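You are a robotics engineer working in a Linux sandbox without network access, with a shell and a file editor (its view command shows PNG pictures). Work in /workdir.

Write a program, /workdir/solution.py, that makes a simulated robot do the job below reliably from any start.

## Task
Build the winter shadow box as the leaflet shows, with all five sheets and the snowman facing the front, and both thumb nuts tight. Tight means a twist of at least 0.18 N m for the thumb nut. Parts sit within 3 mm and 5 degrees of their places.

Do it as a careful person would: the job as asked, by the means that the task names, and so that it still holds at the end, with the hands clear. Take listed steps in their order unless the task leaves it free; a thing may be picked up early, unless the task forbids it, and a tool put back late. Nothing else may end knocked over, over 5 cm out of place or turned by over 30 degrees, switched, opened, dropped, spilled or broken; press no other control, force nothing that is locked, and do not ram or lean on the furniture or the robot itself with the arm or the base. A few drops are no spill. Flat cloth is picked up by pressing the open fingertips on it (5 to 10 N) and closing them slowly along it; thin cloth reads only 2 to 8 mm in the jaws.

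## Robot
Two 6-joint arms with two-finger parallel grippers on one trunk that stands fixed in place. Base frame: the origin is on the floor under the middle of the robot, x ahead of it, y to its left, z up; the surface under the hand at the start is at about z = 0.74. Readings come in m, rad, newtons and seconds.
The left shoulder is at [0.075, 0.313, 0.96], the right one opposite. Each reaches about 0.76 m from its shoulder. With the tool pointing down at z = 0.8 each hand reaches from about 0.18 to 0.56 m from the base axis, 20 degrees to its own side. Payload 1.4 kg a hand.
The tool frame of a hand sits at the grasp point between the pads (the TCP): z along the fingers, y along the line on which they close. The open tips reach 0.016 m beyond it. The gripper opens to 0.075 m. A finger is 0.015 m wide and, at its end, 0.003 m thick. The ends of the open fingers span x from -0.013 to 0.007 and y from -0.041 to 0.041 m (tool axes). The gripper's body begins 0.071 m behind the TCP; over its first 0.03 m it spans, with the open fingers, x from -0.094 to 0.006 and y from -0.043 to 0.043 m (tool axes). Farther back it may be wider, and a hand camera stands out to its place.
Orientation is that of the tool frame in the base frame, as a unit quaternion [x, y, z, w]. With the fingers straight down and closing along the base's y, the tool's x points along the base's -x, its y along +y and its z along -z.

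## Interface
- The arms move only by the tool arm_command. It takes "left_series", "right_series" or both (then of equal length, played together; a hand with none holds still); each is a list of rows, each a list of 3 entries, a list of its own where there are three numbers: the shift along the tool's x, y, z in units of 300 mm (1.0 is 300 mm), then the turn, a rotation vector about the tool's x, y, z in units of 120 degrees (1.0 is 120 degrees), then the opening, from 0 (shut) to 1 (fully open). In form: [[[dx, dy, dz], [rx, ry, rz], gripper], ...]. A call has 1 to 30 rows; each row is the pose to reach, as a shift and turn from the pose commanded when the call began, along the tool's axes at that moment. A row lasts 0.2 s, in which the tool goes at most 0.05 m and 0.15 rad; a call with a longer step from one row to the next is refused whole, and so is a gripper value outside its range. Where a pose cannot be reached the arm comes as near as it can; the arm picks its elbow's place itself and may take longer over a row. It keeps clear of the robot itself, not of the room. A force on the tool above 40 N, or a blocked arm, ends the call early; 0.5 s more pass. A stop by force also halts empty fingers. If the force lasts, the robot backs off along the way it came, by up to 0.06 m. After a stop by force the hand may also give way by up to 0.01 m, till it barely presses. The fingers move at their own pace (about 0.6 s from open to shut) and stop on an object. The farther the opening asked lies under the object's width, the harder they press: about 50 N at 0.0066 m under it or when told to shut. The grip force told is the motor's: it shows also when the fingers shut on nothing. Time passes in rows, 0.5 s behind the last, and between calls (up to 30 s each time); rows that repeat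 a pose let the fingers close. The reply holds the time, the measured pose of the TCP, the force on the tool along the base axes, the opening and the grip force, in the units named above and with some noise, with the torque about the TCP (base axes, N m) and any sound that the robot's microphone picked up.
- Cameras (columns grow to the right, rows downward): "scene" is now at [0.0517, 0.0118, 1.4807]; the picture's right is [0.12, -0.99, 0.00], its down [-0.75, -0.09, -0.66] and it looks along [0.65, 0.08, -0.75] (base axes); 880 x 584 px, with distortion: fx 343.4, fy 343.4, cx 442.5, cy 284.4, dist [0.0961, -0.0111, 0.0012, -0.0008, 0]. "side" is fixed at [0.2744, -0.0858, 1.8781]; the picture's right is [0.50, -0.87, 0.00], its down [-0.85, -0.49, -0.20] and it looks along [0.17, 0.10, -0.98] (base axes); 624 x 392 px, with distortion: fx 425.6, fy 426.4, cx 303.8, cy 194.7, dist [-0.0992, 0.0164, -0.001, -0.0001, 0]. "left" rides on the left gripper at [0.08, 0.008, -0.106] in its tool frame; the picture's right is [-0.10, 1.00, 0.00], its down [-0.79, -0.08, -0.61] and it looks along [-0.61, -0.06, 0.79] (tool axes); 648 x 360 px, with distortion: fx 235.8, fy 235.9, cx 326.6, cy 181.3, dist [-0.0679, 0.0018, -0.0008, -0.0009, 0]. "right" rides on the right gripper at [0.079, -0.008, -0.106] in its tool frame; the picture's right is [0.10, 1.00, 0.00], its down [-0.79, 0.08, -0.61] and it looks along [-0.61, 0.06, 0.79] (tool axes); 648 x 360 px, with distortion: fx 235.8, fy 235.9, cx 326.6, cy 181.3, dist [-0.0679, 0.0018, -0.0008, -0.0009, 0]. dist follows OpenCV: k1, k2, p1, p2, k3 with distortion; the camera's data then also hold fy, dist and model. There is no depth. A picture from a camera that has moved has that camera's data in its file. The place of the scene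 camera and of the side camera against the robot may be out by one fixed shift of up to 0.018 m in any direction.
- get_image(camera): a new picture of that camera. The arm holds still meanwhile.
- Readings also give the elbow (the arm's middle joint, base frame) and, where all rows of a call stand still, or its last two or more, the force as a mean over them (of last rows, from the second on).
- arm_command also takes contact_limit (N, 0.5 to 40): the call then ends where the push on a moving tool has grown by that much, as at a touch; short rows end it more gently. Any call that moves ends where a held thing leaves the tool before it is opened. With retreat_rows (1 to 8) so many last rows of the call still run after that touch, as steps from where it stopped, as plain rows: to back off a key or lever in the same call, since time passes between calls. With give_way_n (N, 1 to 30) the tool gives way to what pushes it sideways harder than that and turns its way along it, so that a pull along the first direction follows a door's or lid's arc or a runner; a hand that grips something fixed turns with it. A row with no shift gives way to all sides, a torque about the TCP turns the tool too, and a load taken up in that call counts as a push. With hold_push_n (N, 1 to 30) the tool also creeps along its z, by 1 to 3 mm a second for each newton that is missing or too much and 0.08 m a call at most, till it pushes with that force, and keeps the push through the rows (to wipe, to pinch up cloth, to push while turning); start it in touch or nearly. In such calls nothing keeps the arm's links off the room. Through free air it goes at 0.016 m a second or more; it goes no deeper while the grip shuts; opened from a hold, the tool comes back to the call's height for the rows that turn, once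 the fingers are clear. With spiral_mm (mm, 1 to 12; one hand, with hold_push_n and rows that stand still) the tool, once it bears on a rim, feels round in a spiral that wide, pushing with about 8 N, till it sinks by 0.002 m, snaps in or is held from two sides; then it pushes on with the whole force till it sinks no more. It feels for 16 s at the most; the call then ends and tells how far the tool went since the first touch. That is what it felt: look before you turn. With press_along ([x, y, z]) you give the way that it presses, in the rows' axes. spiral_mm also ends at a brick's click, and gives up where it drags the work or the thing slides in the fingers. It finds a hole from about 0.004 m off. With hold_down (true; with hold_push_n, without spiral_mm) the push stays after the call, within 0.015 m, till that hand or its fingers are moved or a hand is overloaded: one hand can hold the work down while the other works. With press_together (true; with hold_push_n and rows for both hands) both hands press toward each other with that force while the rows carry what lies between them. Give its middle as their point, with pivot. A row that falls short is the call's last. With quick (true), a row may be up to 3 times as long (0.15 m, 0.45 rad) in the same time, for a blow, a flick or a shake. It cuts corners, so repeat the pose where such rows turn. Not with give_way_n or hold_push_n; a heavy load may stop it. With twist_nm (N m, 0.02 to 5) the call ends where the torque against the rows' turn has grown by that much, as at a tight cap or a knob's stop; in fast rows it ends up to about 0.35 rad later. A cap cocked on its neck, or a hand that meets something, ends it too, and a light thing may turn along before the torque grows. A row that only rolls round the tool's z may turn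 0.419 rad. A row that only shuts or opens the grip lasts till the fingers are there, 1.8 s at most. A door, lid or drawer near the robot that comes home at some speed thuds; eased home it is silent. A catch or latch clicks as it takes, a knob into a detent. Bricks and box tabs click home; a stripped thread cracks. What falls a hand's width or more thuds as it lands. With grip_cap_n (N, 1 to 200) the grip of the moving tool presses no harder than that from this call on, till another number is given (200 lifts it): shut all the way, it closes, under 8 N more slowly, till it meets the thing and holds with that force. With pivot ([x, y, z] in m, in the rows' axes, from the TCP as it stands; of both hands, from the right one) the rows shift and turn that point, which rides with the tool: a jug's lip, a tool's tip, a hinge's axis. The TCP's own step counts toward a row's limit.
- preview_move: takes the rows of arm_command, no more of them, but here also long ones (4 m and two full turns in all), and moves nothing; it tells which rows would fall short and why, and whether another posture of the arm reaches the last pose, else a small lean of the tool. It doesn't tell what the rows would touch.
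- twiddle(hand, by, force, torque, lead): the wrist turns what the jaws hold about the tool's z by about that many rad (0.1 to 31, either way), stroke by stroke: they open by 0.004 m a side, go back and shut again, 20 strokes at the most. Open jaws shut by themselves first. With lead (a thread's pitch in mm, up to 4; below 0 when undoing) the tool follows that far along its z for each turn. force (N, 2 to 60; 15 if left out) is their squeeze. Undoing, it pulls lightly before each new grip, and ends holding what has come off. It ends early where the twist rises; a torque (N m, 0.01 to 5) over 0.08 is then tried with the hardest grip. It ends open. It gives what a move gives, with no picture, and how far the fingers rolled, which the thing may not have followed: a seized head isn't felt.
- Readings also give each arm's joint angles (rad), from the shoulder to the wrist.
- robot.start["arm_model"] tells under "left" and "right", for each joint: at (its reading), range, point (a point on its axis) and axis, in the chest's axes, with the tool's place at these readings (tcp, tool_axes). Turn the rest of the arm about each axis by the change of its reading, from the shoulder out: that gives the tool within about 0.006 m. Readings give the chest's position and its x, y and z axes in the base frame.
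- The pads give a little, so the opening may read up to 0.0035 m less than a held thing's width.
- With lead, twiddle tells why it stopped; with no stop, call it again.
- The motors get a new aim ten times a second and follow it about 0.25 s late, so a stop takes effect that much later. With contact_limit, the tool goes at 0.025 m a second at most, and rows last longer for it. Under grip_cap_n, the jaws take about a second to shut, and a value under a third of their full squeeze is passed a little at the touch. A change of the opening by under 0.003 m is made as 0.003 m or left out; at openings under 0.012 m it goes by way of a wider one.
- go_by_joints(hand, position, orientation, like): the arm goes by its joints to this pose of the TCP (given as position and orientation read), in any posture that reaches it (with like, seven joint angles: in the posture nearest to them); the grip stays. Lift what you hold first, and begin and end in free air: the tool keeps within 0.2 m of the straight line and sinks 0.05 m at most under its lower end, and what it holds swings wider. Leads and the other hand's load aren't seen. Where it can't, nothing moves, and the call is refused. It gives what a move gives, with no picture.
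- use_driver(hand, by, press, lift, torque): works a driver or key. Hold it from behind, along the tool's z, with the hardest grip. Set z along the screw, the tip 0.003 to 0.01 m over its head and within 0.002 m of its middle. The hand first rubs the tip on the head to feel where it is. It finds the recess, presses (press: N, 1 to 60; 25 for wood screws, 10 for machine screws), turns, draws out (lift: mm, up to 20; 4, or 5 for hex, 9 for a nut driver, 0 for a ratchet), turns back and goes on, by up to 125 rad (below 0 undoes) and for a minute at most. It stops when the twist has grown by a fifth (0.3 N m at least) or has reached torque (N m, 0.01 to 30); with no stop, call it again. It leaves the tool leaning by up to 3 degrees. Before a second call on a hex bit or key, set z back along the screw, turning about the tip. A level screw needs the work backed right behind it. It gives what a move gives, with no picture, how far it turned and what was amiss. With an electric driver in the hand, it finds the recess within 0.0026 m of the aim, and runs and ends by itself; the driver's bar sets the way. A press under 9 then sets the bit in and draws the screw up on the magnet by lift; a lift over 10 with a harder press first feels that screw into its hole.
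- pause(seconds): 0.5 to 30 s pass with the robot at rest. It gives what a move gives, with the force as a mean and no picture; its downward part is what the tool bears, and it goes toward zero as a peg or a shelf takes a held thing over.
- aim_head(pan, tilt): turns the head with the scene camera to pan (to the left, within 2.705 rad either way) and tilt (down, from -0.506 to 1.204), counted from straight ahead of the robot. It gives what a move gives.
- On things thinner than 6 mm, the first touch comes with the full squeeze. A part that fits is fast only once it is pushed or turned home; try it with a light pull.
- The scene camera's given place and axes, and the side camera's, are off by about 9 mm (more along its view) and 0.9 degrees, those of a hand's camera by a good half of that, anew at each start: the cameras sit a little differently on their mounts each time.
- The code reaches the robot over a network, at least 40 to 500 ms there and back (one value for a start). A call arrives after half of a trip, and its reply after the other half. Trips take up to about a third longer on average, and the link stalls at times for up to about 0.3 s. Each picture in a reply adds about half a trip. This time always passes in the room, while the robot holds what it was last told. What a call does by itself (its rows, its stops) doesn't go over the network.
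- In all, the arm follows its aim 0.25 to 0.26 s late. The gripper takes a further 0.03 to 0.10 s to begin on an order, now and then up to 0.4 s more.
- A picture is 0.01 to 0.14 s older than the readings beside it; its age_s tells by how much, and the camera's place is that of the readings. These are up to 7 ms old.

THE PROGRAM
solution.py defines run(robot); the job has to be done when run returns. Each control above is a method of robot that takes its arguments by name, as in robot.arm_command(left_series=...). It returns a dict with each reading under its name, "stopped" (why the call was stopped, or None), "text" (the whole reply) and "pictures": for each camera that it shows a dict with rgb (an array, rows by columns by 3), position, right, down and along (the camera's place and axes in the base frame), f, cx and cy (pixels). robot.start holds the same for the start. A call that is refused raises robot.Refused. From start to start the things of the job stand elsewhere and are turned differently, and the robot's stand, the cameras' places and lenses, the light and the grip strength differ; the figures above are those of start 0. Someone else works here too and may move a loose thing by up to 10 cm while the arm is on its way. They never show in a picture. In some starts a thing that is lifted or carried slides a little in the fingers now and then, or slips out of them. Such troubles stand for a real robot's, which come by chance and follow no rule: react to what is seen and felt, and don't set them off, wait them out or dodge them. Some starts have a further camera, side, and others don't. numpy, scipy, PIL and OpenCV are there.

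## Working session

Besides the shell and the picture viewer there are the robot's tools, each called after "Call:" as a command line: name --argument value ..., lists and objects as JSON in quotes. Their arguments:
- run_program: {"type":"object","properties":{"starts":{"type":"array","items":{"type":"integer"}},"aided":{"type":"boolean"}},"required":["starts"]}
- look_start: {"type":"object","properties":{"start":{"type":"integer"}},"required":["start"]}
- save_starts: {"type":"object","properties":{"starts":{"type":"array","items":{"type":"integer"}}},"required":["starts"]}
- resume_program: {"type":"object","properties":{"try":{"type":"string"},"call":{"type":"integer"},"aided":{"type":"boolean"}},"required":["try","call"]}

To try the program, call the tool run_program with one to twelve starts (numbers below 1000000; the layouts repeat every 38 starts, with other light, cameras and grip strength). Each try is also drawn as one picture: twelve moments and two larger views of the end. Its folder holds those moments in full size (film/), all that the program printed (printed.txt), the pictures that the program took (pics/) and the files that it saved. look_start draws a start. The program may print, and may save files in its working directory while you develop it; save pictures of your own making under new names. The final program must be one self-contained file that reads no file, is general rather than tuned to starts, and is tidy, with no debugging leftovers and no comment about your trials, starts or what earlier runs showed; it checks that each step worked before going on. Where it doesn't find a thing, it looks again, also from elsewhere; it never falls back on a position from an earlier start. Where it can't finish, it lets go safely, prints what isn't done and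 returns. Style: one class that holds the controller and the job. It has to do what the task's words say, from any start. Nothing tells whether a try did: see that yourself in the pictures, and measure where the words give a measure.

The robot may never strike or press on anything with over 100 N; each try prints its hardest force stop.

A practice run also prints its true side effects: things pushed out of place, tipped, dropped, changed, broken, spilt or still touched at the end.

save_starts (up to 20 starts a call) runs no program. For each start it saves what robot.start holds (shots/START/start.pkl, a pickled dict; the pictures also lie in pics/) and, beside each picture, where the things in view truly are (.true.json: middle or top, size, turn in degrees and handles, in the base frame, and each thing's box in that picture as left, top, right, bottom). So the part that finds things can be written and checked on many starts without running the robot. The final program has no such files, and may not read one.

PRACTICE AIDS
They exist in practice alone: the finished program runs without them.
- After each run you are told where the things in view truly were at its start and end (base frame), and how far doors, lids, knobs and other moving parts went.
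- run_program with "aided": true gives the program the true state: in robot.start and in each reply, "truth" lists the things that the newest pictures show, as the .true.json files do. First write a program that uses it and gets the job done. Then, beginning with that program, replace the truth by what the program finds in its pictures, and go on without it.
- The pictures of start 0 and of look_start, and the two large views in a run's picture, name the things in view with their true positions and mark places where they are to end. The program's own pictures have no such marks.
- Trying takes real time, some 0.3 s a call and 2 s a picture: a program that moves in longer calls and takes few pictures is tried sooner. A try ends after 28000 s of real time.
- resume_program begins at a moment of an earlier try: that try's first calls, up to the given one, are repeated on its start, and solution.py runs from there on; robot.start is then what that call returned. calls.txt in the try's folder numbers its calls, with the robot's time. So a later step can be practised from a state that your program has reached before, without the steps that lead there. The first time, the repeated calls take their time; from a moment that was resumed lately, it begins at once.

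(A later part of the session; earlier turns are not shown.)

View /workdir/v/a.png

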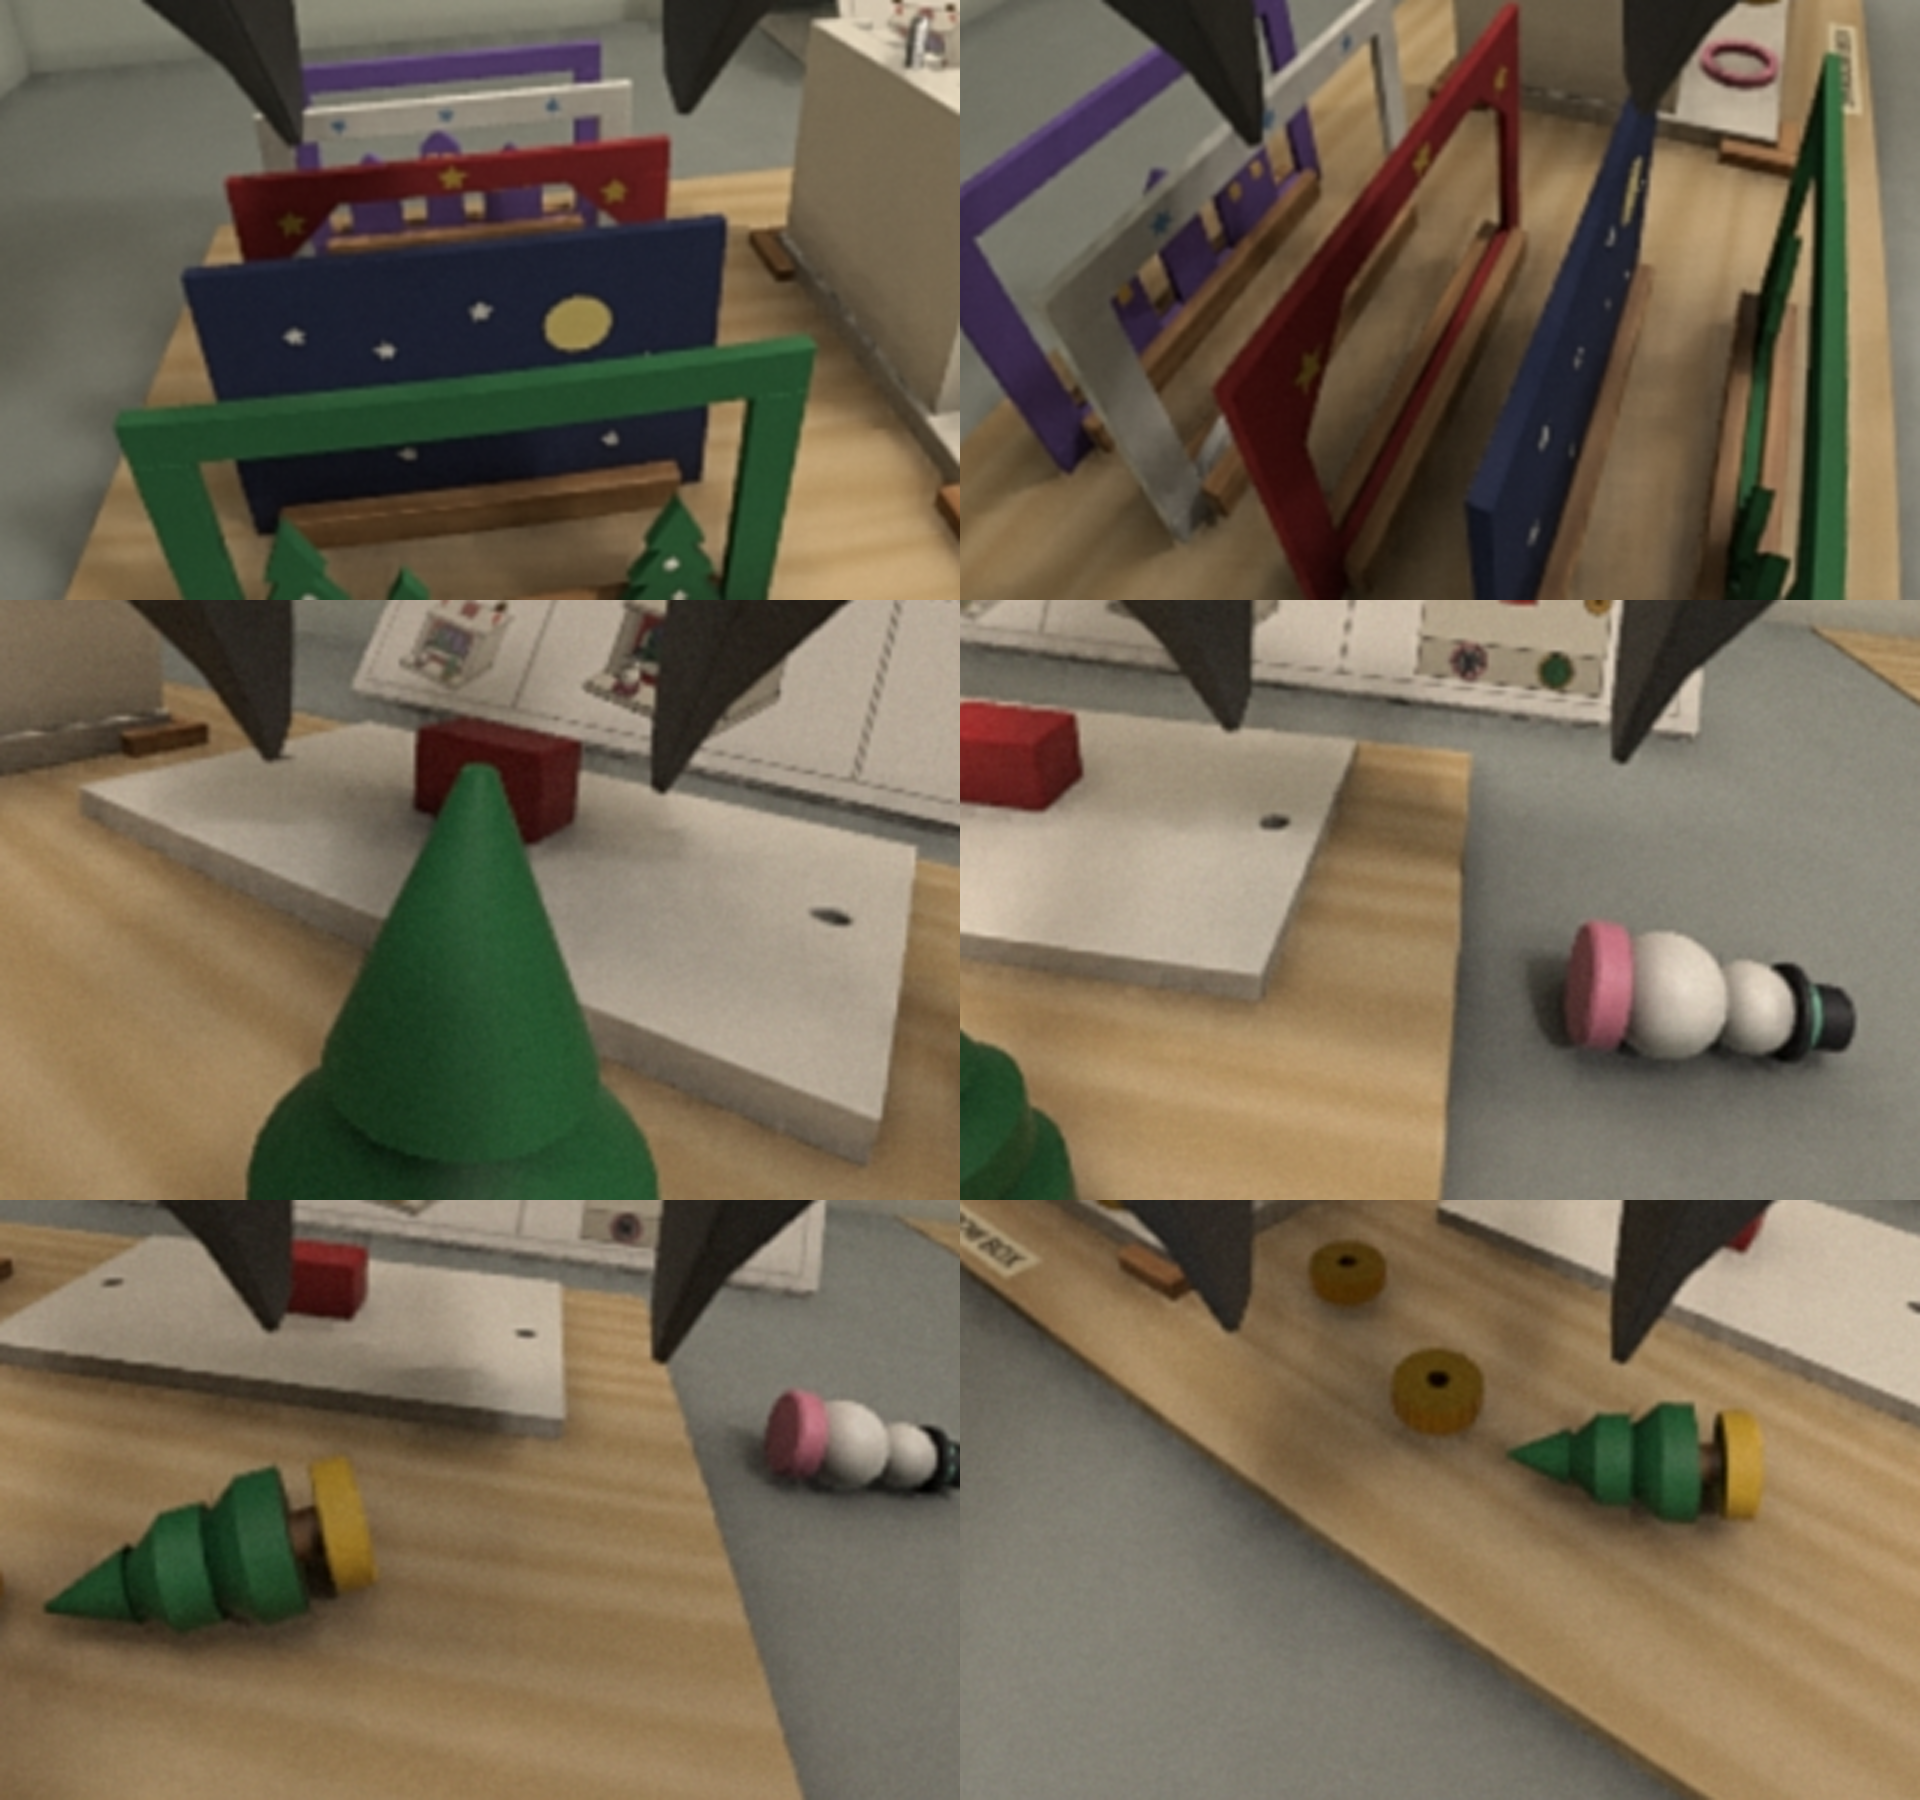

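```bash
cd /workdir && cat > geo2.py <<'E'
from geo import *
G1={'zb': 749.0, 'bx0': -115.8, 'bx1': 143.88, 'by': 360.0, 'zf': 760.78, 'fx0': -74.0, 'fx1': 74.0, 'fy': 90.06, 'zt': 863.0, 'wx0': -32.0, 'wx1': 72.22, 'wy1': 87.08, 'wy0': 73.61, 'ty': 64.65, 's0': -20.05, 'sp': 20.05, 'sw': 2.17, 'mw': 4.2, 'tx0': -31.08, 'tx1': 71.19,
 'ro': 17.06, 'ri': 13.58, 'rz': 765, 'shx': -76, 'shp': 45, 'shy': 235.0, 'shw': 70.0, 'shz': 849,'zl':740,
 'r1x':-54,'r1y':41,'r-1x':-54,'r-1y':-44,'rlw':60,'rlo':9,'rlz':763,'sht':2,
 'ofx':0,'ofy':0,'clo':6,'cll':22,'clz':756}
def model(g):
    g=type('g',(),{k:v/1000 for k,v in g.items()}); P=[];D=[];N=[];L=[];B=[]
    def seg(a,b,n,lab,nrm=(0,0,0)):
        a=np.array(a,float);b=np.array(b,float); t=(np.arange(n)+.5)/n
        P.append(a+(b-a)*t[:,None]); D.append(np.tile((b-a)/np.linalg.norm(b-a),(n,1))); N.append(np.tile(nrm,(n,1))); L.extend([lab]*n)
    def circ(c,r,n,lab,face=0):
        a=np.arange(n)*2*np.pi/n; e=np.c_[np.cos(a),np.sin(a),0*a]
        P.append(np.array(c)+r*e); D.append(np.c_[-e[:,1],e[:,0],0*a]); N.append(e*face); L.extend([lab]*n)
    def box(lo,hi): B.append((I4,np.minimum(lo,hi),np.maximum(lo,hi)))
    seg((g.bx0,-g.by+g.ofy,g.zb),(g.bx0,g.by+g.ofy,g.zb),60,'board'); seg((g.bx1,-g.by+g.ofy,g.zb),(g.bx1,g.by+g.ofy,g.zb),60,'board')
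    seg((g.bx0,-g.by,g.zl),(g.bx0,g.by,g.zl),40,'boardlow',(-1,0,0))
    seg((g.fx0,-g.fy,g.zf),(g.fx0,g.fy,g.zf),24,'floor'); seg((g.fx1,-.06,g.zf),(g.fx1,.06,g.zf),16,'floor')
    box((g.fx0,-g.fy,g.zb),(g.fx1,g.fy,g.zf))
    for s in(1,-1):
        seg((g.bx0,s*g.by+g.ofy,g.zb),(g.bx1,s*g.by+g.ofy,g.zb),24,'board')
        seg((g.fx0,s*g.fy,g.zf),(-.04,s*g.fy,g.zf),5,'floor')
        box((g.wx0,s*g.wy0,g.zf),(g.wx1,s*g.wy1,g.zt)); box((g.tx0,s*g.ty,g.zf),(g.tx1,s*g.wy0,g.zt-.0005))
        seg((g.wx0,s*g.wy1,g.zt),(g.wx1,s*g.wy1,g.zt),20,'wall')
        for x in(g.wx0,g.wx1):
            seg((x,s*g.wy1,g.zf),(x,s*g.wy1,g.zt),18,'wall'); seg((x,s*g.wy0,g.zt),(x,s*g.wy1,g.zt),3,'wall')
        for x in(g.tx0,g.tx1): seg((x,s*g.ty,g.zf),(x,s*g.ty,g.zt-.012),14,'tooth')
        for k in range(5):
            x=g.s0+k*g.sp
            for e in(1,-1):
                seg((x+e*g.sw,s*g.ty,g.zf+.003),(x+e*g.sw,s*g.ty,g.zt-.018),10,'slot',(0,-s,0))
                seg((x+e*g.mw,s*(g.ty+.002),g.zt),(x+e*g.mw,s*(g.wy0-.002),g.zt),2,'mouth')
            seg((x-.003,s*g.wy0,g.zt),(x+.003,s*g.wy0,g.zt),2,'mouth')
            if k<4: seg((x+g.mw+.002,s*g.ty,g.zt),(x+g.sp-g.mw-.002,s*g.ty,g.zt),3,'toothtop')
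        c=getattr(g,f'r{s}x'),getattr(g,f'r{s}y')
        circ((*c,g.rz),g.ro,24,'ring'); circ((*c,g.rz),g.ri,20,'ring'); circ((*c,g.zf),g.ro,24,'ringlow',1); circ((*c,g.zf),g.ri,24,'ringlow',-1)
    for k in range(5):
        x=g.shx+k*g.shp; box((x-g.sht,g.shy-g.shw,g.zb),(x+g.sht,g.shy+g.shw,g.shz))
        for e in(1,-1):
            seg((x+e*g.sht,g.shy-g.shw,g.shz),(x+e*g.sht,g.shy+g.shw,g.shz),16,'sheet',(-e*.0,0,0) if e>0 else (0,0,0))
            for f in(1,-1): seg((x+e*g.sht,g.shy+f*g.shw,g.zb+.015),(x+e*g.sht,g.shy+f*g.shw,g.shz),10,'sheetside')
        seg((x-g.rlo,g.shy-g.rlw,g.rlz),(x-g.rlo,g.shy+g.rlw,g.rlz),12,'rail'); seg((x-g.rlo,g.shy-g.rlw,g.zb),(x-g.rlo,g.shy+g.rlw,g.zb),12,'raillow')
        for f in(1,-1): seg((x-g.rlo,g.shy+f*g.rlw,g.zb),(x-g.rlo,g.shy+f*g.rlw,g.rlz),2,'railend')
    return np.vstack(P),np.vstack(D),np.vstack(N),np.array(L),B
if __name__=='__main__':
    from bundle import bundle,pickle,save,grid
    views=pickle.load(open('views2.pkl','rb'))
    G=bundle(views,model,dict(G1),['zb','fx0','fx1','ofx','clo','cll','clz'],[5,4,4,3,3,2,2,2,2])
    pickle.dump((views,G),open('views3.pkl','wb')); M=model(G)
    save('a',grid([overlay(views[k][3],views[k][5],M,3)[400:,400:1400] for k in(22,24,30,36)],2))
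E
time python geo2.py
```

```text
5 inl 0.752 4 inl 0.792 4 inl 0.82 3 inl 0.827 3 inl 0.829 2 inl 0.831 2 inl 0.83 2 inl 0.83 2 inl 0.83 
{'zb': 749.0, 'bx0': -115.87, 'bx1': 145.12, 'by': 362.28, 'zf': 761.84, 'fx0': -74.0, 'fx1': 74.0, 'fy': 89.8, 'zt': 863.43, 'wx0': -31.47, 'wx1': 73.4, 'wy1': 87.64, 'wy0': 74.12, 'ty': 65.08, 's0': -19.42, 'sp': 20.18, 'sw': 2.19, 'mw': 4.21, 'tx0': -30.55, 'tx1': 72.39, 'ro': 17.75, 'ri': 13.28, 'rz': 761.98, 'shx': -75.69, 'shp': 45.42, 'shy': 237.29, 'shw': 70.37, 'shz': 849.77, 'zl': 748.78, 'r1x': -53.61, 'r1y': 40.31, 'r-1x': -53.48, 'r-1y': -45.32, 'rlw': 60.25, 'rlo': 8.4, 'rlz': 761.95, 'sht': 2.03, 'ofx': 0.0, 'ofy': 0.46, 'clo': 6.0, 'cll': 22.0, 'clz': 756.0}
{'ringlow': (0.95, 0.16), 'rail': (0.68, 0.35), 'mouth': (0.89, 0.19), 'slot': (0.9, 0.2), 'boardlow': (0.98, 0.12), 'ring': (0.7, 0.31), 'railend': (0.64, 0.35), 'floor': (0.88, 0.23), 'sheetside': (0.73, 0.33), 'raillow': (0.88, 0.24), 'toothtop': (0.91, 0.18), 'wall': (0.87, 0.23), 'sheet': (0.65, 0.5), 'tooth': (0.75, 0.33), 'board': (0.89, 0.14)}
real	0m7.642s
user	0m8.325s
sys	0m0.722s
```

View /workdir/v/a.png

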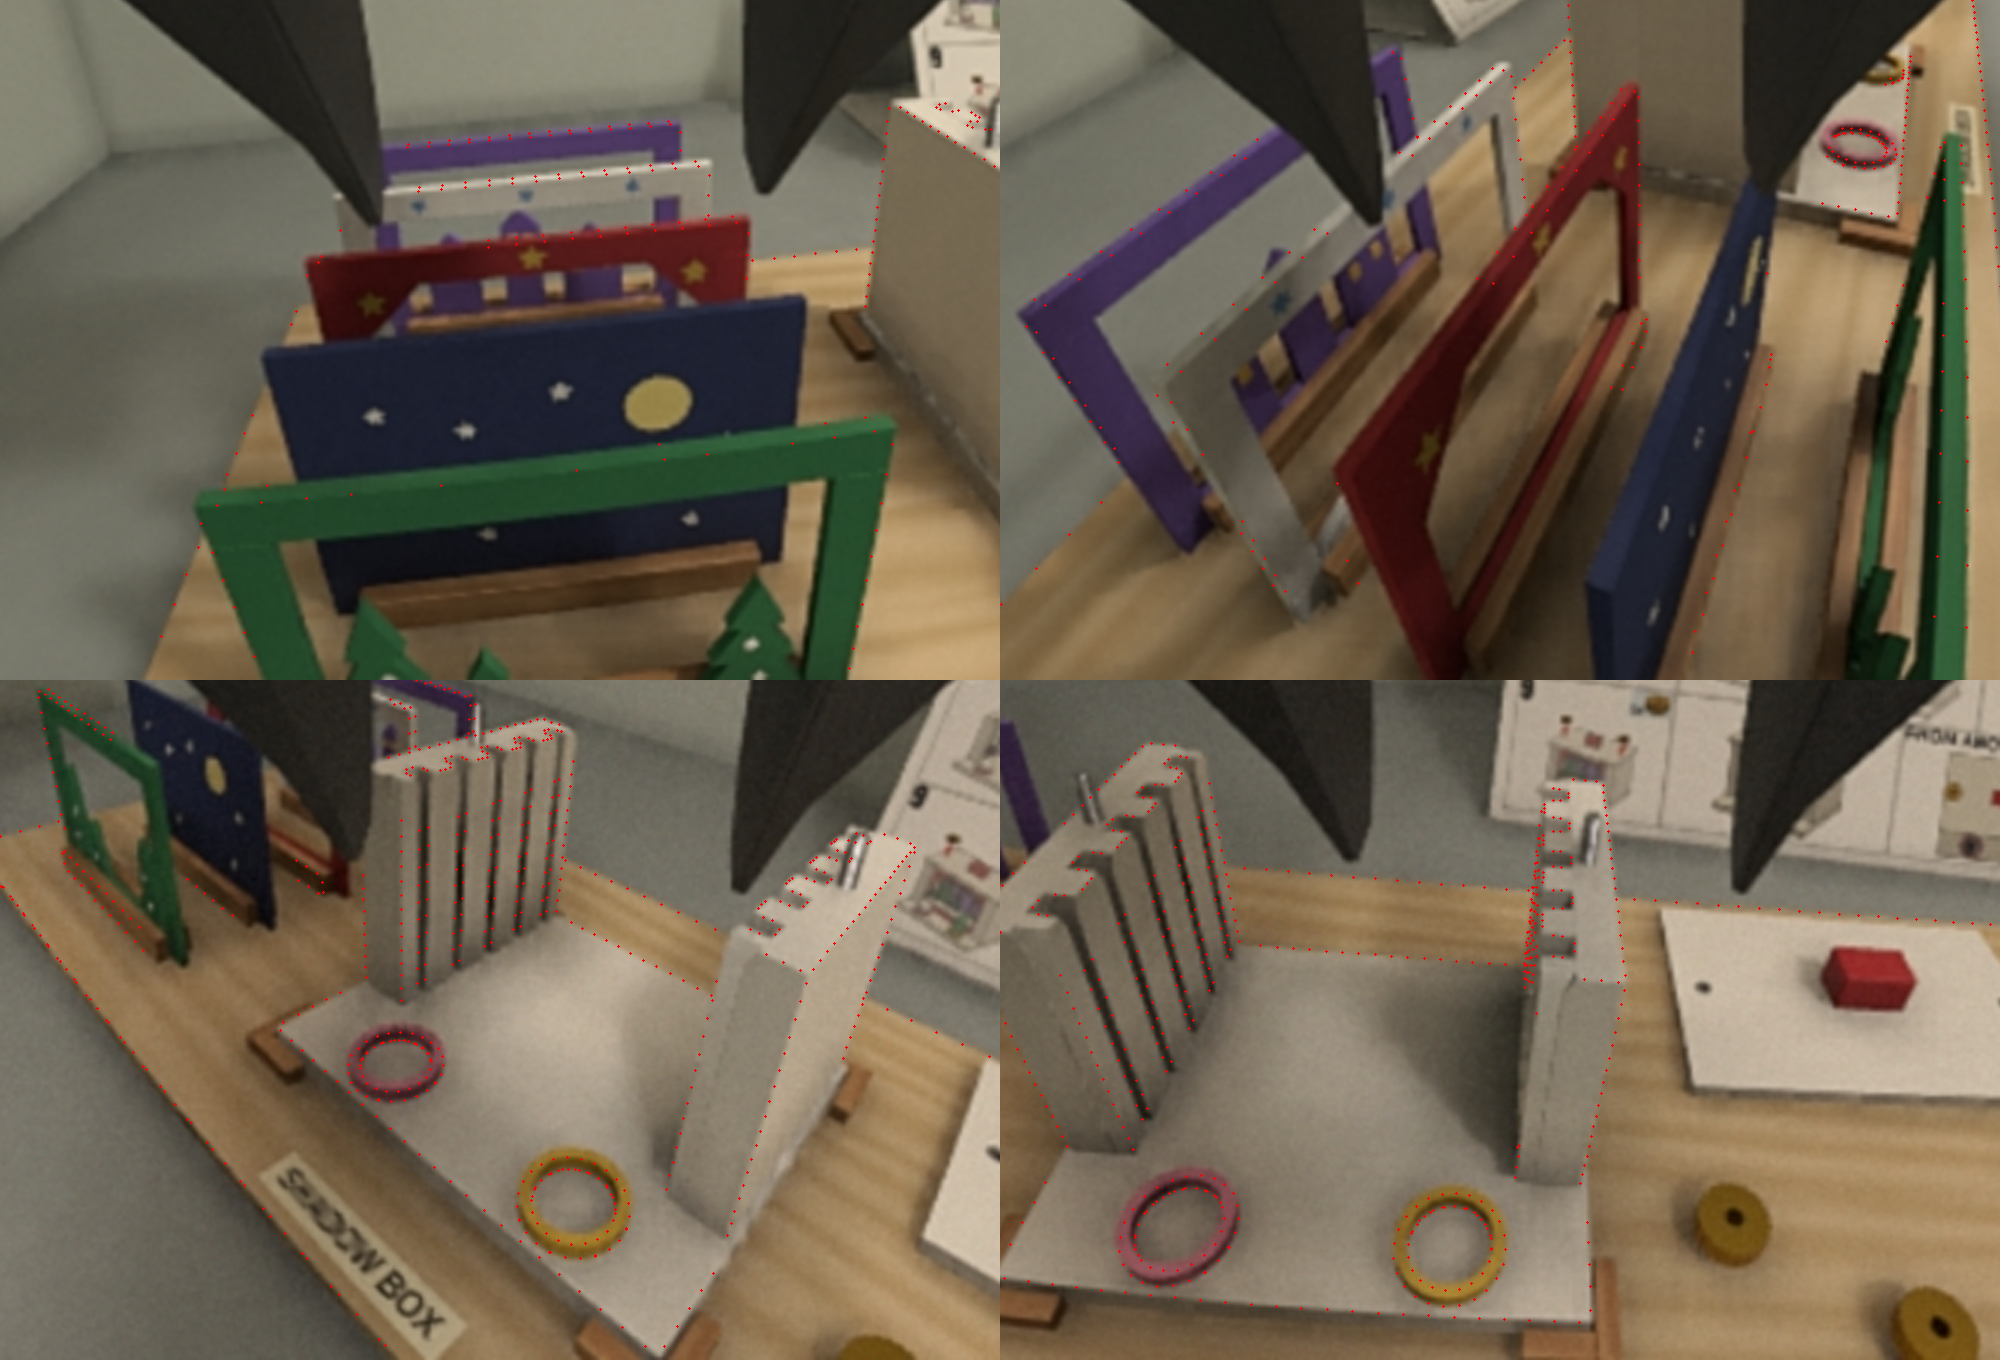

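```bash
cd /workdir && cat > t3.py <<'E'
import geo2
from geo2 import *
from bundle import bundle,pickle,save,grid
views=pickle.load(open('views2.pkl','rb'))
def model2(g):
    P,D,N,L,B=model(g); N=N.copy().astype(float)
    i=np.where(L=='ring')[0]
    for j,s in zip((i[:44],i[44:]),(1,-1)):
        e=np.c_[D[j,1],-D[j,0],0*j]; N[j[:24]]=-e[:24]; N[j[24:]]=e[24:]
    k=L!='boardlow'
    return P[k],D[k],N[k],L[k],B
G=bundle(views,model2,dict(G1),['zb','by','bx0','sp','shp','shy','shw','ofx','clo','cll','clz','zl','sht'],[5,4,4,3,3,2,2,2,2])
pickle.dump((views,G),open('views3.pkl','wb'))
E
python t3.py
cat > t4.py <<'E'
from vis0 import *
import pickle
from scipy.optimize import least_squares
np.set_printoptions(precision=2,suppress=True,linewidth=200)
views,G=pickle.load(open('views3.pkl','rb')); J=[0,1,3,4,5,6]
for s,fy in((19,.038),(2,-.012)):
  for h in('left','right'):
    V=[w for w in views if w[0]==s and w[2]==h]; F=pose([.513,fy,0])
    q=[np.array(w[6][h+'_joint angles'])[J] for w in V]; Tt=[F@w[5] for w in V]; Tr=[F@w[4] for w in V]
    tcp=[pose(w[6][h+'_position'],Rot.from_quat(w[6][h+'_orientation']).as_matrix()) for w in V]
    X=inv(tcp[0])@Tr[0]; q=[inverse(h,t) for t in tcp]
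    def d(A,B): return np.r_[(A[:3,3]-B[:3,3])*1000,logm(A[:3,:3]@B[:3,:3].T)*200]
    def mA(x): return [forward(h,qq+x[:6])@X@twist(x[6:12]) for qq in q]
    def mB(x): return [twist(x[12:18])@forward(h,qq+x[:6])@X@twist(x[6:12]) for qq in q]
    def mC(x): return [pose(t[:3,3]+x[:3],rotv(x[3:6])@t[:3,:3])@X@twist(x[6:12]) for t in tcp]
    def mD(x): return [twist(x[:6])@t@X@twist(x[6:12]) for t in tcp]
    for nm,m,n in(('joint',mA,12),('joint+base',mB,18),('tcp rot',mC,12),('base',mD,12)):
        r=least_squares(lambda x:np.r_[np.concatenate([d(a,b) for a,b in zip(m(x),Tt)]),x*5],np.zeros(n),loss='soft_l1')
        e=r.fun[:-n].reshape(-1,6); print(s,h,nm,'rms',np.sqrt((e**2).mean(0))*[1,1,1,.286,.286,.286],'x',(r.x*1000).round(0))
E
python t4.py
```

```text
5 inl 0.793 4 inl 0.808 4 inl 0.812 3 inl 0.818 3 inl 0.818 2 inl 0.821 2 inl 0.821 2 inl 0.821 2 inl 0.822 
{'zb': 749.0, 'bx0': -115.8, 'bx1': 143.29, 'by': 360.0, 'zf': 761.6, 'fx0': -74.2, 'fx1': 72.82, 'fy': 89.6, 'zt': 862.82, 'wx0': -32.2, 'wx1': 71.74, 'wy1': 86.83, 'wy0': 73.45, 'ty': 64.51, 's0': -20.34, 'sp': 20.05, 'sw': 2.17, 'mw': 4.19, 'tx0': -31.29, 'tx1': 70.75, 'ro': 17.36, 'ri': 13.5, 'rz': 762.15, 'shx': -76.02, 'shp': 45.0, 'shy': 235.0, 'shw': 70.0, 'shz': 849.24, 'zl': 740.0, 'r1x': -54.08, 'r1y': 40.0, 'r-1x': -53.97, 'r-1y': -45.05, 'rlw': 60.7, 'rlo': 8.23, 'rlz': 761.98, 'sht': 2.0, 'ofx': 0.0, 'ofy': 0.15, 'clo': 6.0, 'cll': 22.0, 'clz': 756.0}
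{'board': (0.88, 0.14), 'rail': (0.69, 0.33), 'tooth': (0.75, 0.33), 'sheetside': (0.72, 0.38), 'sheet': (0.64, 0.5), 'raillow': (0.88, 0.25), 'toothtop': (0.92, 0.19), 'slot': (0.9, 0.21), 'ringlow': (0.92, 0.21), 'ring': (0.48, 0.75), 'wall': (0.87, 0.22), 'floor': (0.94, 0.18), 'railend': (0.65, 0.38), 'mouth': (0.89, 0.19)}
19 left joint rms [0.63 1.09 1.2  0.21 0.22 0.3 ] x [  7. -24.  26. -24.  11.  -2.   1.  -3.   2.   0.   5.   6.]
19 left joint+base rms [0.48 0.77 0.57 0.11 0.18 0.31] x [ -2.   7.   5. -21.   2.  -4.   3.  -2.   2.   2.  -0.   5.  11.   1.  -2.   3. -18.  -1.]
19 left tcp rot rms [0.48 0.84 1.07 0.14 0.17 0.31] x [ -2.  -2.   2.  -0. -28.  10.   5.  -0.   1.   2. -10.  12.]
19 left base rms [0.59 0.82 0.9  0.15 0.19 0.31] x [ 22.  -1. -10.   2. -25.   3.   4.  -1.   1.  -0.  -3.  10.]
19 right joint rms [1.85 2.6  3.89 0.68 0.82 0.6 ] x [ -7.  72. -74.  73.  45. -12.  -6.   3.  -4.  -9.  16.  -2.]
19 right joint+base rms [1.78 2.3  4.   0.69 0.8  0.56] x [ -9.   2. -87. 141.  55. -20.  -8.  10. -10. -11.  24.  -5.  -8.  12. -36.  -3.  18. -11.]
19 right tcp rot rms [2.36 3.65 4.14 0.76 0.92 0.72] x [  4. -10.  -6. -79.  35. -42. -10.  -5.   0. -15.  39. -23.]
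19 right base rms [2.51 3.61 4.1  0.81 1.02 0.68] x [-32. -65.  12. -71.  38. -18.  -8.  -5.  -0. -11.  16. -17.]
2 left joint rms [2.8  3.34 2.17 0.43 0.65 0.42] x [-13.  53. -65.  87.   1.  -9.   8.   4.   4.  -3.  -7.   6.]
2 left joint+base rms [3.3  2.58 1.99 0.42 0.65 0.44] x [ -4.  16. -18.  80.  -9.  -4.   4.  -2.   5.  -4.   1.   5.  18.   8.  -1.   6.  -5.  -1.]
2 left tcp rot rms [3.32 2.85 2.91 0.91 0.7  0.41] x [ 1.  8.  1. 35. 65. -4.  4. -7.  6. -3.  3.  6.]
2 left base rms [3.12 3.07 2.62 0.92 0.72 0.41] x [-54.  40.  34.  31.  61.  -5.   3.  -8.   8.   2.   4.   4.]
2 right joint rms [0.85 1.07 1.44 0.15 0.24 0.36] x [  7.  10.  -9.  13.  30. -14.  -5.  -4. -10.  -6.   5. -13.]
2 right joint+base rms [0.77 0.9  0.68 0.15 0.24 0.35] x [  1. -14.  -5.  30.  19. -14.  -6.  -3. -12.  -7.   5. -13.   6.  -7. -12. -11.  -2.   2.]
2 right tcp rot rms [0.87 0.92 1.36 0.16 0.3  0.41] x [  1.  -2.  -1. -34.  -3.   6.  -6.  -5. -10.  -8.   7. -18.]
2 right base rms [0.9  0.95 1.24 0.17 0.31 0.39] x [  2. -32.  -3. -31.  -2.   3.  -6.  -6. -10.  -7.   9. -21.]
```

```bash
cd /workdir && cat > t5.py <<'E'
from geo2 import *
import pickle
from scipy.optimize import least_squares
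np.set_printoptions(precision=1,suppress=True,linewidth=200)
views,G=pickle.load(open('views3.pkl','rb')); J=[0,1,3,4,5,6]
G.update(rz=764.5,zf=760.8,ro=17.2)
P,D,N,L,B=model(G); k=(L!='boardlow')&(L!='ring')&(L!='ringlow'); M=P[k],D[k],N[k],L[k],B
def d(A,B): return np.r_[(A[:3,3]-B[:3,3])*1000,logm(A[:3,:3]@B[:3,:3].T)*200]
out={}
for s,fy in((19,.038),(2,-.012)):
  for h in('left','right'):
    V=[w for w in views if w[0]==s and w[2]==h]; F=pose([.513,fy,0]); Tr=[F@w[4] for w in V]
    tcp=[pose(w[6][h+'_position'],Rot.from_quat(w[6][h+'_orientation']).as_matrix()) for w in V]
    X=inv(tcp[0])@Tr[0]; q=[inverse(h,t) for t in tcp]
    def m(x): return [forward(h,qq+x[:6])@X@twist(x[6:12]) for qq in q]
    for it in range(2):
        Tt=[F@w[5] for w in V]
        r=least_squares(lambda x:np.r_[np.concatenate([d(a,b) for a,b in zip(m(x),Tt)]),x*5],np.zeros(12),loss='cauchy')
        if it==0:
            sc=[]
            for w,T in zip(V,m(r.x)): w[5],a=fit(w[3],inv(F)@T,M,(5,4,3,2,2,2)); sc.append(a)
    e=r.fun[:-12].reshape(-1,6); print(s,h,'rms',np.sqrt((e**2).mean(0))*[1,1,1,5,5,5],'x',(r.x*1000).round(0),'min inl',round(min(sc),2))
    Xc=X@twist(r.x[6:]); dq=np.array([inverse(h,T@inv(Xc))-qq for T,qq in zip(Tt,q)]); print(' dq sd',dq.std(0)*1000)
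    out[s,h]=np.array(q),dq,Tt,X,r.x,[w[6] for w in V]
pickle.dump(out,open('dq.pkl','wb')); pickle.dump((views,G),open('views4.pkl','wb'))
for key in((19,'right'),(2,'left')):
    q,dq=out[key][:2]
    for i in range(len(q)): print((q[i]*57.3).round(0),np.sign(q[i]-q[i-1]).astype(int),dq[i]*1000)
    print()
E
python t5.py
```

```text
19 left rms [0.8 1.1 1.4 4.2 5.4 5.6] x [  7. -24.  29. -27.  11.  -2.   1.  -2.   2.   1.   5.   6.] min inl 0.55
 dq sd [ 3.  16.1 32.1 21.1  4.3  4.9]
19 right rms [2.6 2.4 2.3 7.5 8.7 7.7] x [ -8.  65. -65.  69.  47. -13.  -6.   4.  -3.  -7.  18.  -2.] min inl 0.3
 dq sd [ 6.  22.4 42.4 27.9 11.1  9. ]
2 left rms [1.6 1.9 1.9 3.6 3.5 7. ] x [-15.  44. -56.  85.  -1.  -9.   9.   3.   6.  -1.  -6.   6.] min inl 0.29
 dq sd [ 4.2  9.9 17.8 12.3  4.1  9.2]
2 right rms [1.5 1.7 1.7 4.  4.3 9.2] x [  7.  15. -16.  15.  28. -14.  -5.  -4. -11.  -5.   4. -14.] min inl 0.4
 dq sd [ 5.  14.3 34.2 26.1  5.7 12.2]
[34. 40. 60. 63. 91.  5.] [-1  1 -1  1  1  1] [ -7.8  57.1 -50.8  61.9  46.4  -8.2]
[41. 50. 46. 57. 88. -3.] [ 1  1 -1 -1 -1 -1] [-10.5  69.4 -75.   74.9  48.8 -11.2]
[ 35.  30.  84.  28. 102.  15.] [-1 -1  1 -1  1  1] [ -24.8  103.3 -113.    83.8    6.2  -34.8]
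[ 34.  41.  63.  60.  78. -35.] [-1  1 -1  1 -1 -1] [-11.1  65.8 -66.4  72.2  48.2 -16.9]
[41. 26. 90. 33. 94.  6.] [ 1 -1  1 -1  1  1] [ -2.   82.7 -84.5  82.4  55.2   3.4]
[ 24.  43.  59.  66.  67. -62.] [-1  1 -1  1 -1 -1] [ -0.2  77.2 -88.7  84.   42.7 -10.8]
[ 53.  24.  90.  43. 125.  53.] [ 1 -1  1 -1  1  1] [  -7.1   85.6 -108.4  109.3   43.8    2.6]
[32. 36. 70. 52. 94. 10.] [-1  1 -1  1 -1 -1] [  -7.8   92.6 -109.1   99.1   40.7  -11.1]
[ 33.  57.  33.  74.  73. -44.] [ 1  1 -1  1 -1 -1] [-15.9 -20.9 105.  -37.   30.4 -25.9]
[ 33.  51.  46.  60.  76. -29.] [ 1 -1  1 -1  1  1] [ -4.6  65.5 -68.1  72.2  59.7 -14.5]
[ 38.  45.  52.  67. 104.  42.] [ 1 -1  1  1  1  1] [ -7.5  65.6 -66.7  71.3  49.4  -5.6]
[33. 43. 59. 63. 88. -9.] [-1 -1  1 -1 -1 -1] [ -3.6  58.6 -54.3  61.9  46.3 -13.8]
[ 40.  49.  41.  71.  85. -16.] [ 1  1 -1  1 -1 -1] [-10.9  61.2 -61.1  72.3  47.8 -13.4]
[37. 30. 78. 51. 92.  5.] [-1 -1  1 -1  1  1] [ -5.   55.9 -35.4  44.3  46.8 -10.9]
[38. 24. 92. 35. 89. -1.] [ 1 -1  1 -1 -1 -1] [-13.5  62.6 -39.3  40.5  44.1 -17.1]
[ 32.  45.  53.  71.  81. -41.] [-1  1 -1  1 -1 -1] [ -6.4  73.1 -86.4  81.   46.  -13.2]
[ 54.  26.  91.  32. 124.  42.] [ 1 -1  1 -1  1  1] [-10.2  62.2 -74.4  82.9  34.2 -14.4]
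[ 34.  53.  36.  79.  86. -20.] [-1  1 -1  1 -1 -1] [-21.1  69.2 -75.2  76.3  25.9 -33.3]
[ 45.  53.  38.  75. 100.  34.] [ 1 -1  1 -1  1  1] [ -9.2  62.  -62.1  70.3  53.8  -4.8]
[37. 46. 55. 60. 92.  5.] [-1 -1  1 -1 -1 -1] [ -4.2  63.8 -56.8  60.7  46.7 -14.8]
[ 35.  37.  70.  52.  80. -24.] [-1 -1  1 -1 -1 -1] [ -5.5  65.3 -54.3  60.7  44.3 -15.7]
[43. 26. 90. 28. 84. -8.] [ 1 -1  1 -1  1  1] [-18.4  80.2 -91.6  94.6  33.7 -13.1]

[ 32.  43.  49.  75.  81. -36.] [ 1  1 -1  1 -1 -1] [-19.3  46.6 -68.4  97.3   2.4 -15.1]
[36. 42. 63. 52. 97. 15.] [ 1 -1  1 -1  1  1] [-14.9  52.3 -74.1  96.6  -0.2  -7.1]
[ 31.  36.  73.  36.  82. -11.] [-1 -1  1 -1 -1 -1] [-12.8  58.8 -73.3  93.4  -3.4 -16. ]
[ 16.  40.  69.  46.  50. -55.] [-1  1 -1  1 -1 -1] [ -8.   25.1 -23.4  54.2   4.9  23.7]
[ 27.  44.  51.  59.  85. -11.] [ 1  1 -1  1  1  1] [-13.8  50.1 -73.3  98.6   2.   -4.3]
[ 26.  56.  32.  78.  77. -41.] [-1  1 -1  1 -1 -1] [-11.8  25.4 -32.1  72.9  -1.1 -14.8]
[ 28.  19.  91.  42.  81. -17.] [ 1 -1  1 -1  1  1] [-15.2  17.7 -33.6  88.7   3.6 -14.8]
[ 32.  43.  53.  74.  85. -27.] [ 1  1 -1  1  1 -1] [-17.9  42.1 -60.9  87.    1.1 -10.7]
[35. 39. 71. 35. 86. -6.] [ 1 -1  1 -1  1  1] [-16.5  44.4 -48.9  77.9  -4.4 -11. ]
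[ 30.  36.  70.  55.  68. -48.] [-1 -1 -1  1 -1 -1] [-16.   39.8 -49.2  87.6  -2.3 -19.5]
[ 37.  39.  65.  54.  84. -15.] [ 1  1 -1 -1  1  1] [-18.4  38.1 -47.8  83.2   3.7  -8.8]
[ 34.  55.  37.  68.  81. -23.] [-1  1 -1  1 -1 -1] [-14.5  33.9 -37.6  77.6  -5.  -24. ]
[ 23.  46.  57.  54.  62. -48.] [-1 -1  1 -1 -1 -1] [-13.8  46.6 -59.7  90.8  -6.8 -14.9]
[38. 33. 73. 45. 89. -2.] [ 1 -1  1 -1  1  1] [-16.9  40.7 -41.6  78.3  -0.2  -6.7]
[ 44.  39.  62.  55. 100.  22.] [ 1  1 -1  1  1  1] [-16.9  49.  -62.6  90.6  -0.2  -8.1]
[31. 54. 38. 73. 92.  8.] [-1  1 -1  1 -1 -1] [ -9.8  38.9 -53.5  77.3  -1.6 -11. ]
[ 24.  41.  64.  57.  69. -47.] [-1 -1  1 -1 -1 -1] [-13.7  42.5 -52.7  85.2  -4.3 -16.5]
[ 31.  47.  45.  82.  85. -41.] [ 1  1 -1  1  1  1] [-19.7  45.5 -67.4  94.4   1.7 -11.8]
[ 32.  34.  74.  47.  85. -11.] [ 1 -1  1 -1 -1  1] [-16.8  39.4 -41.   71.   -2.9  -7.6]
[33. 47. 44. 83. 93. 27.] [ 1  1 -1  1  1  1] [ -16.7   64.3 -115.8  124.5   -1.2   -8.1]
[ 43.  44.  62.  39. 106.  22.] [ 1 -1  1 -1  1 -1] [-14.8  46.5 -59.5  85.2   0.8 -10.5]
[41. 26. 89. 33. 94.  7.] [-1 -1  1 -1 -1 -1] [-13.3  55.8 -66.4  89.    4.9 -13.1]
[ 14.  15. 107.  30.  97.  12.] [-1 -1  1 -1  1  1] [ -3.2  46.3 -52.9  73.9   1.5  -0.8]
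[  6.  21. 103.  28.  78. -21.] [-1  1 -1 -1 -1 -1] [-24.7  38.  -46.4  82.4 -15.  -25.4]
[  7.  38.  76.  53.  74. -51.] [ 1  1 -1  1 -1 -1] [-11.   43.3 -64.5  90.6  -2.2  -5.7]
[ 15.  28.  95.  31. 107.  31.] [ 1 -1  1 -1  1  1] [ -9.4  38.2 -50.   84.4   0.4   3.8]
```

```bash
cd /workdir && cat > t1.py <<'E'
from common import *
st,rec,log=pickle.load(open('runs/008_start19/rec.pkl','rb'))
def im(i): return (255*(rec[i][2]['pictures'][rec[i][1]]['rgb'][::-1,::-1]/255.)**.55).astype(np.uint8)
def z(i,x,y,w=420,h=230,s=2.3): return cv2.resize(np.ascontiguousarray(im(i)[y:y+h,x:x+w]),None,fx=s,fy=s,interpolation=cv2.INTER_CUBIC)
save('a',grid([z(i,110,0) for i in (0,2,4,6)]+[cv2.resize(np.ascontiguousarray(im(i)[:200,430:]),None,fx=2.6,fy=2.6) for i in(14,13)],2))
for i in range(12): print(rec[i][3][rec[i][1]+'_opening'],end=' ')
E
python t1.py
```

```text
0.075 0.05 0.025 0.01 0.0 0.04 0.075 0.05 0.025 0.01 0.0 0.04 
```

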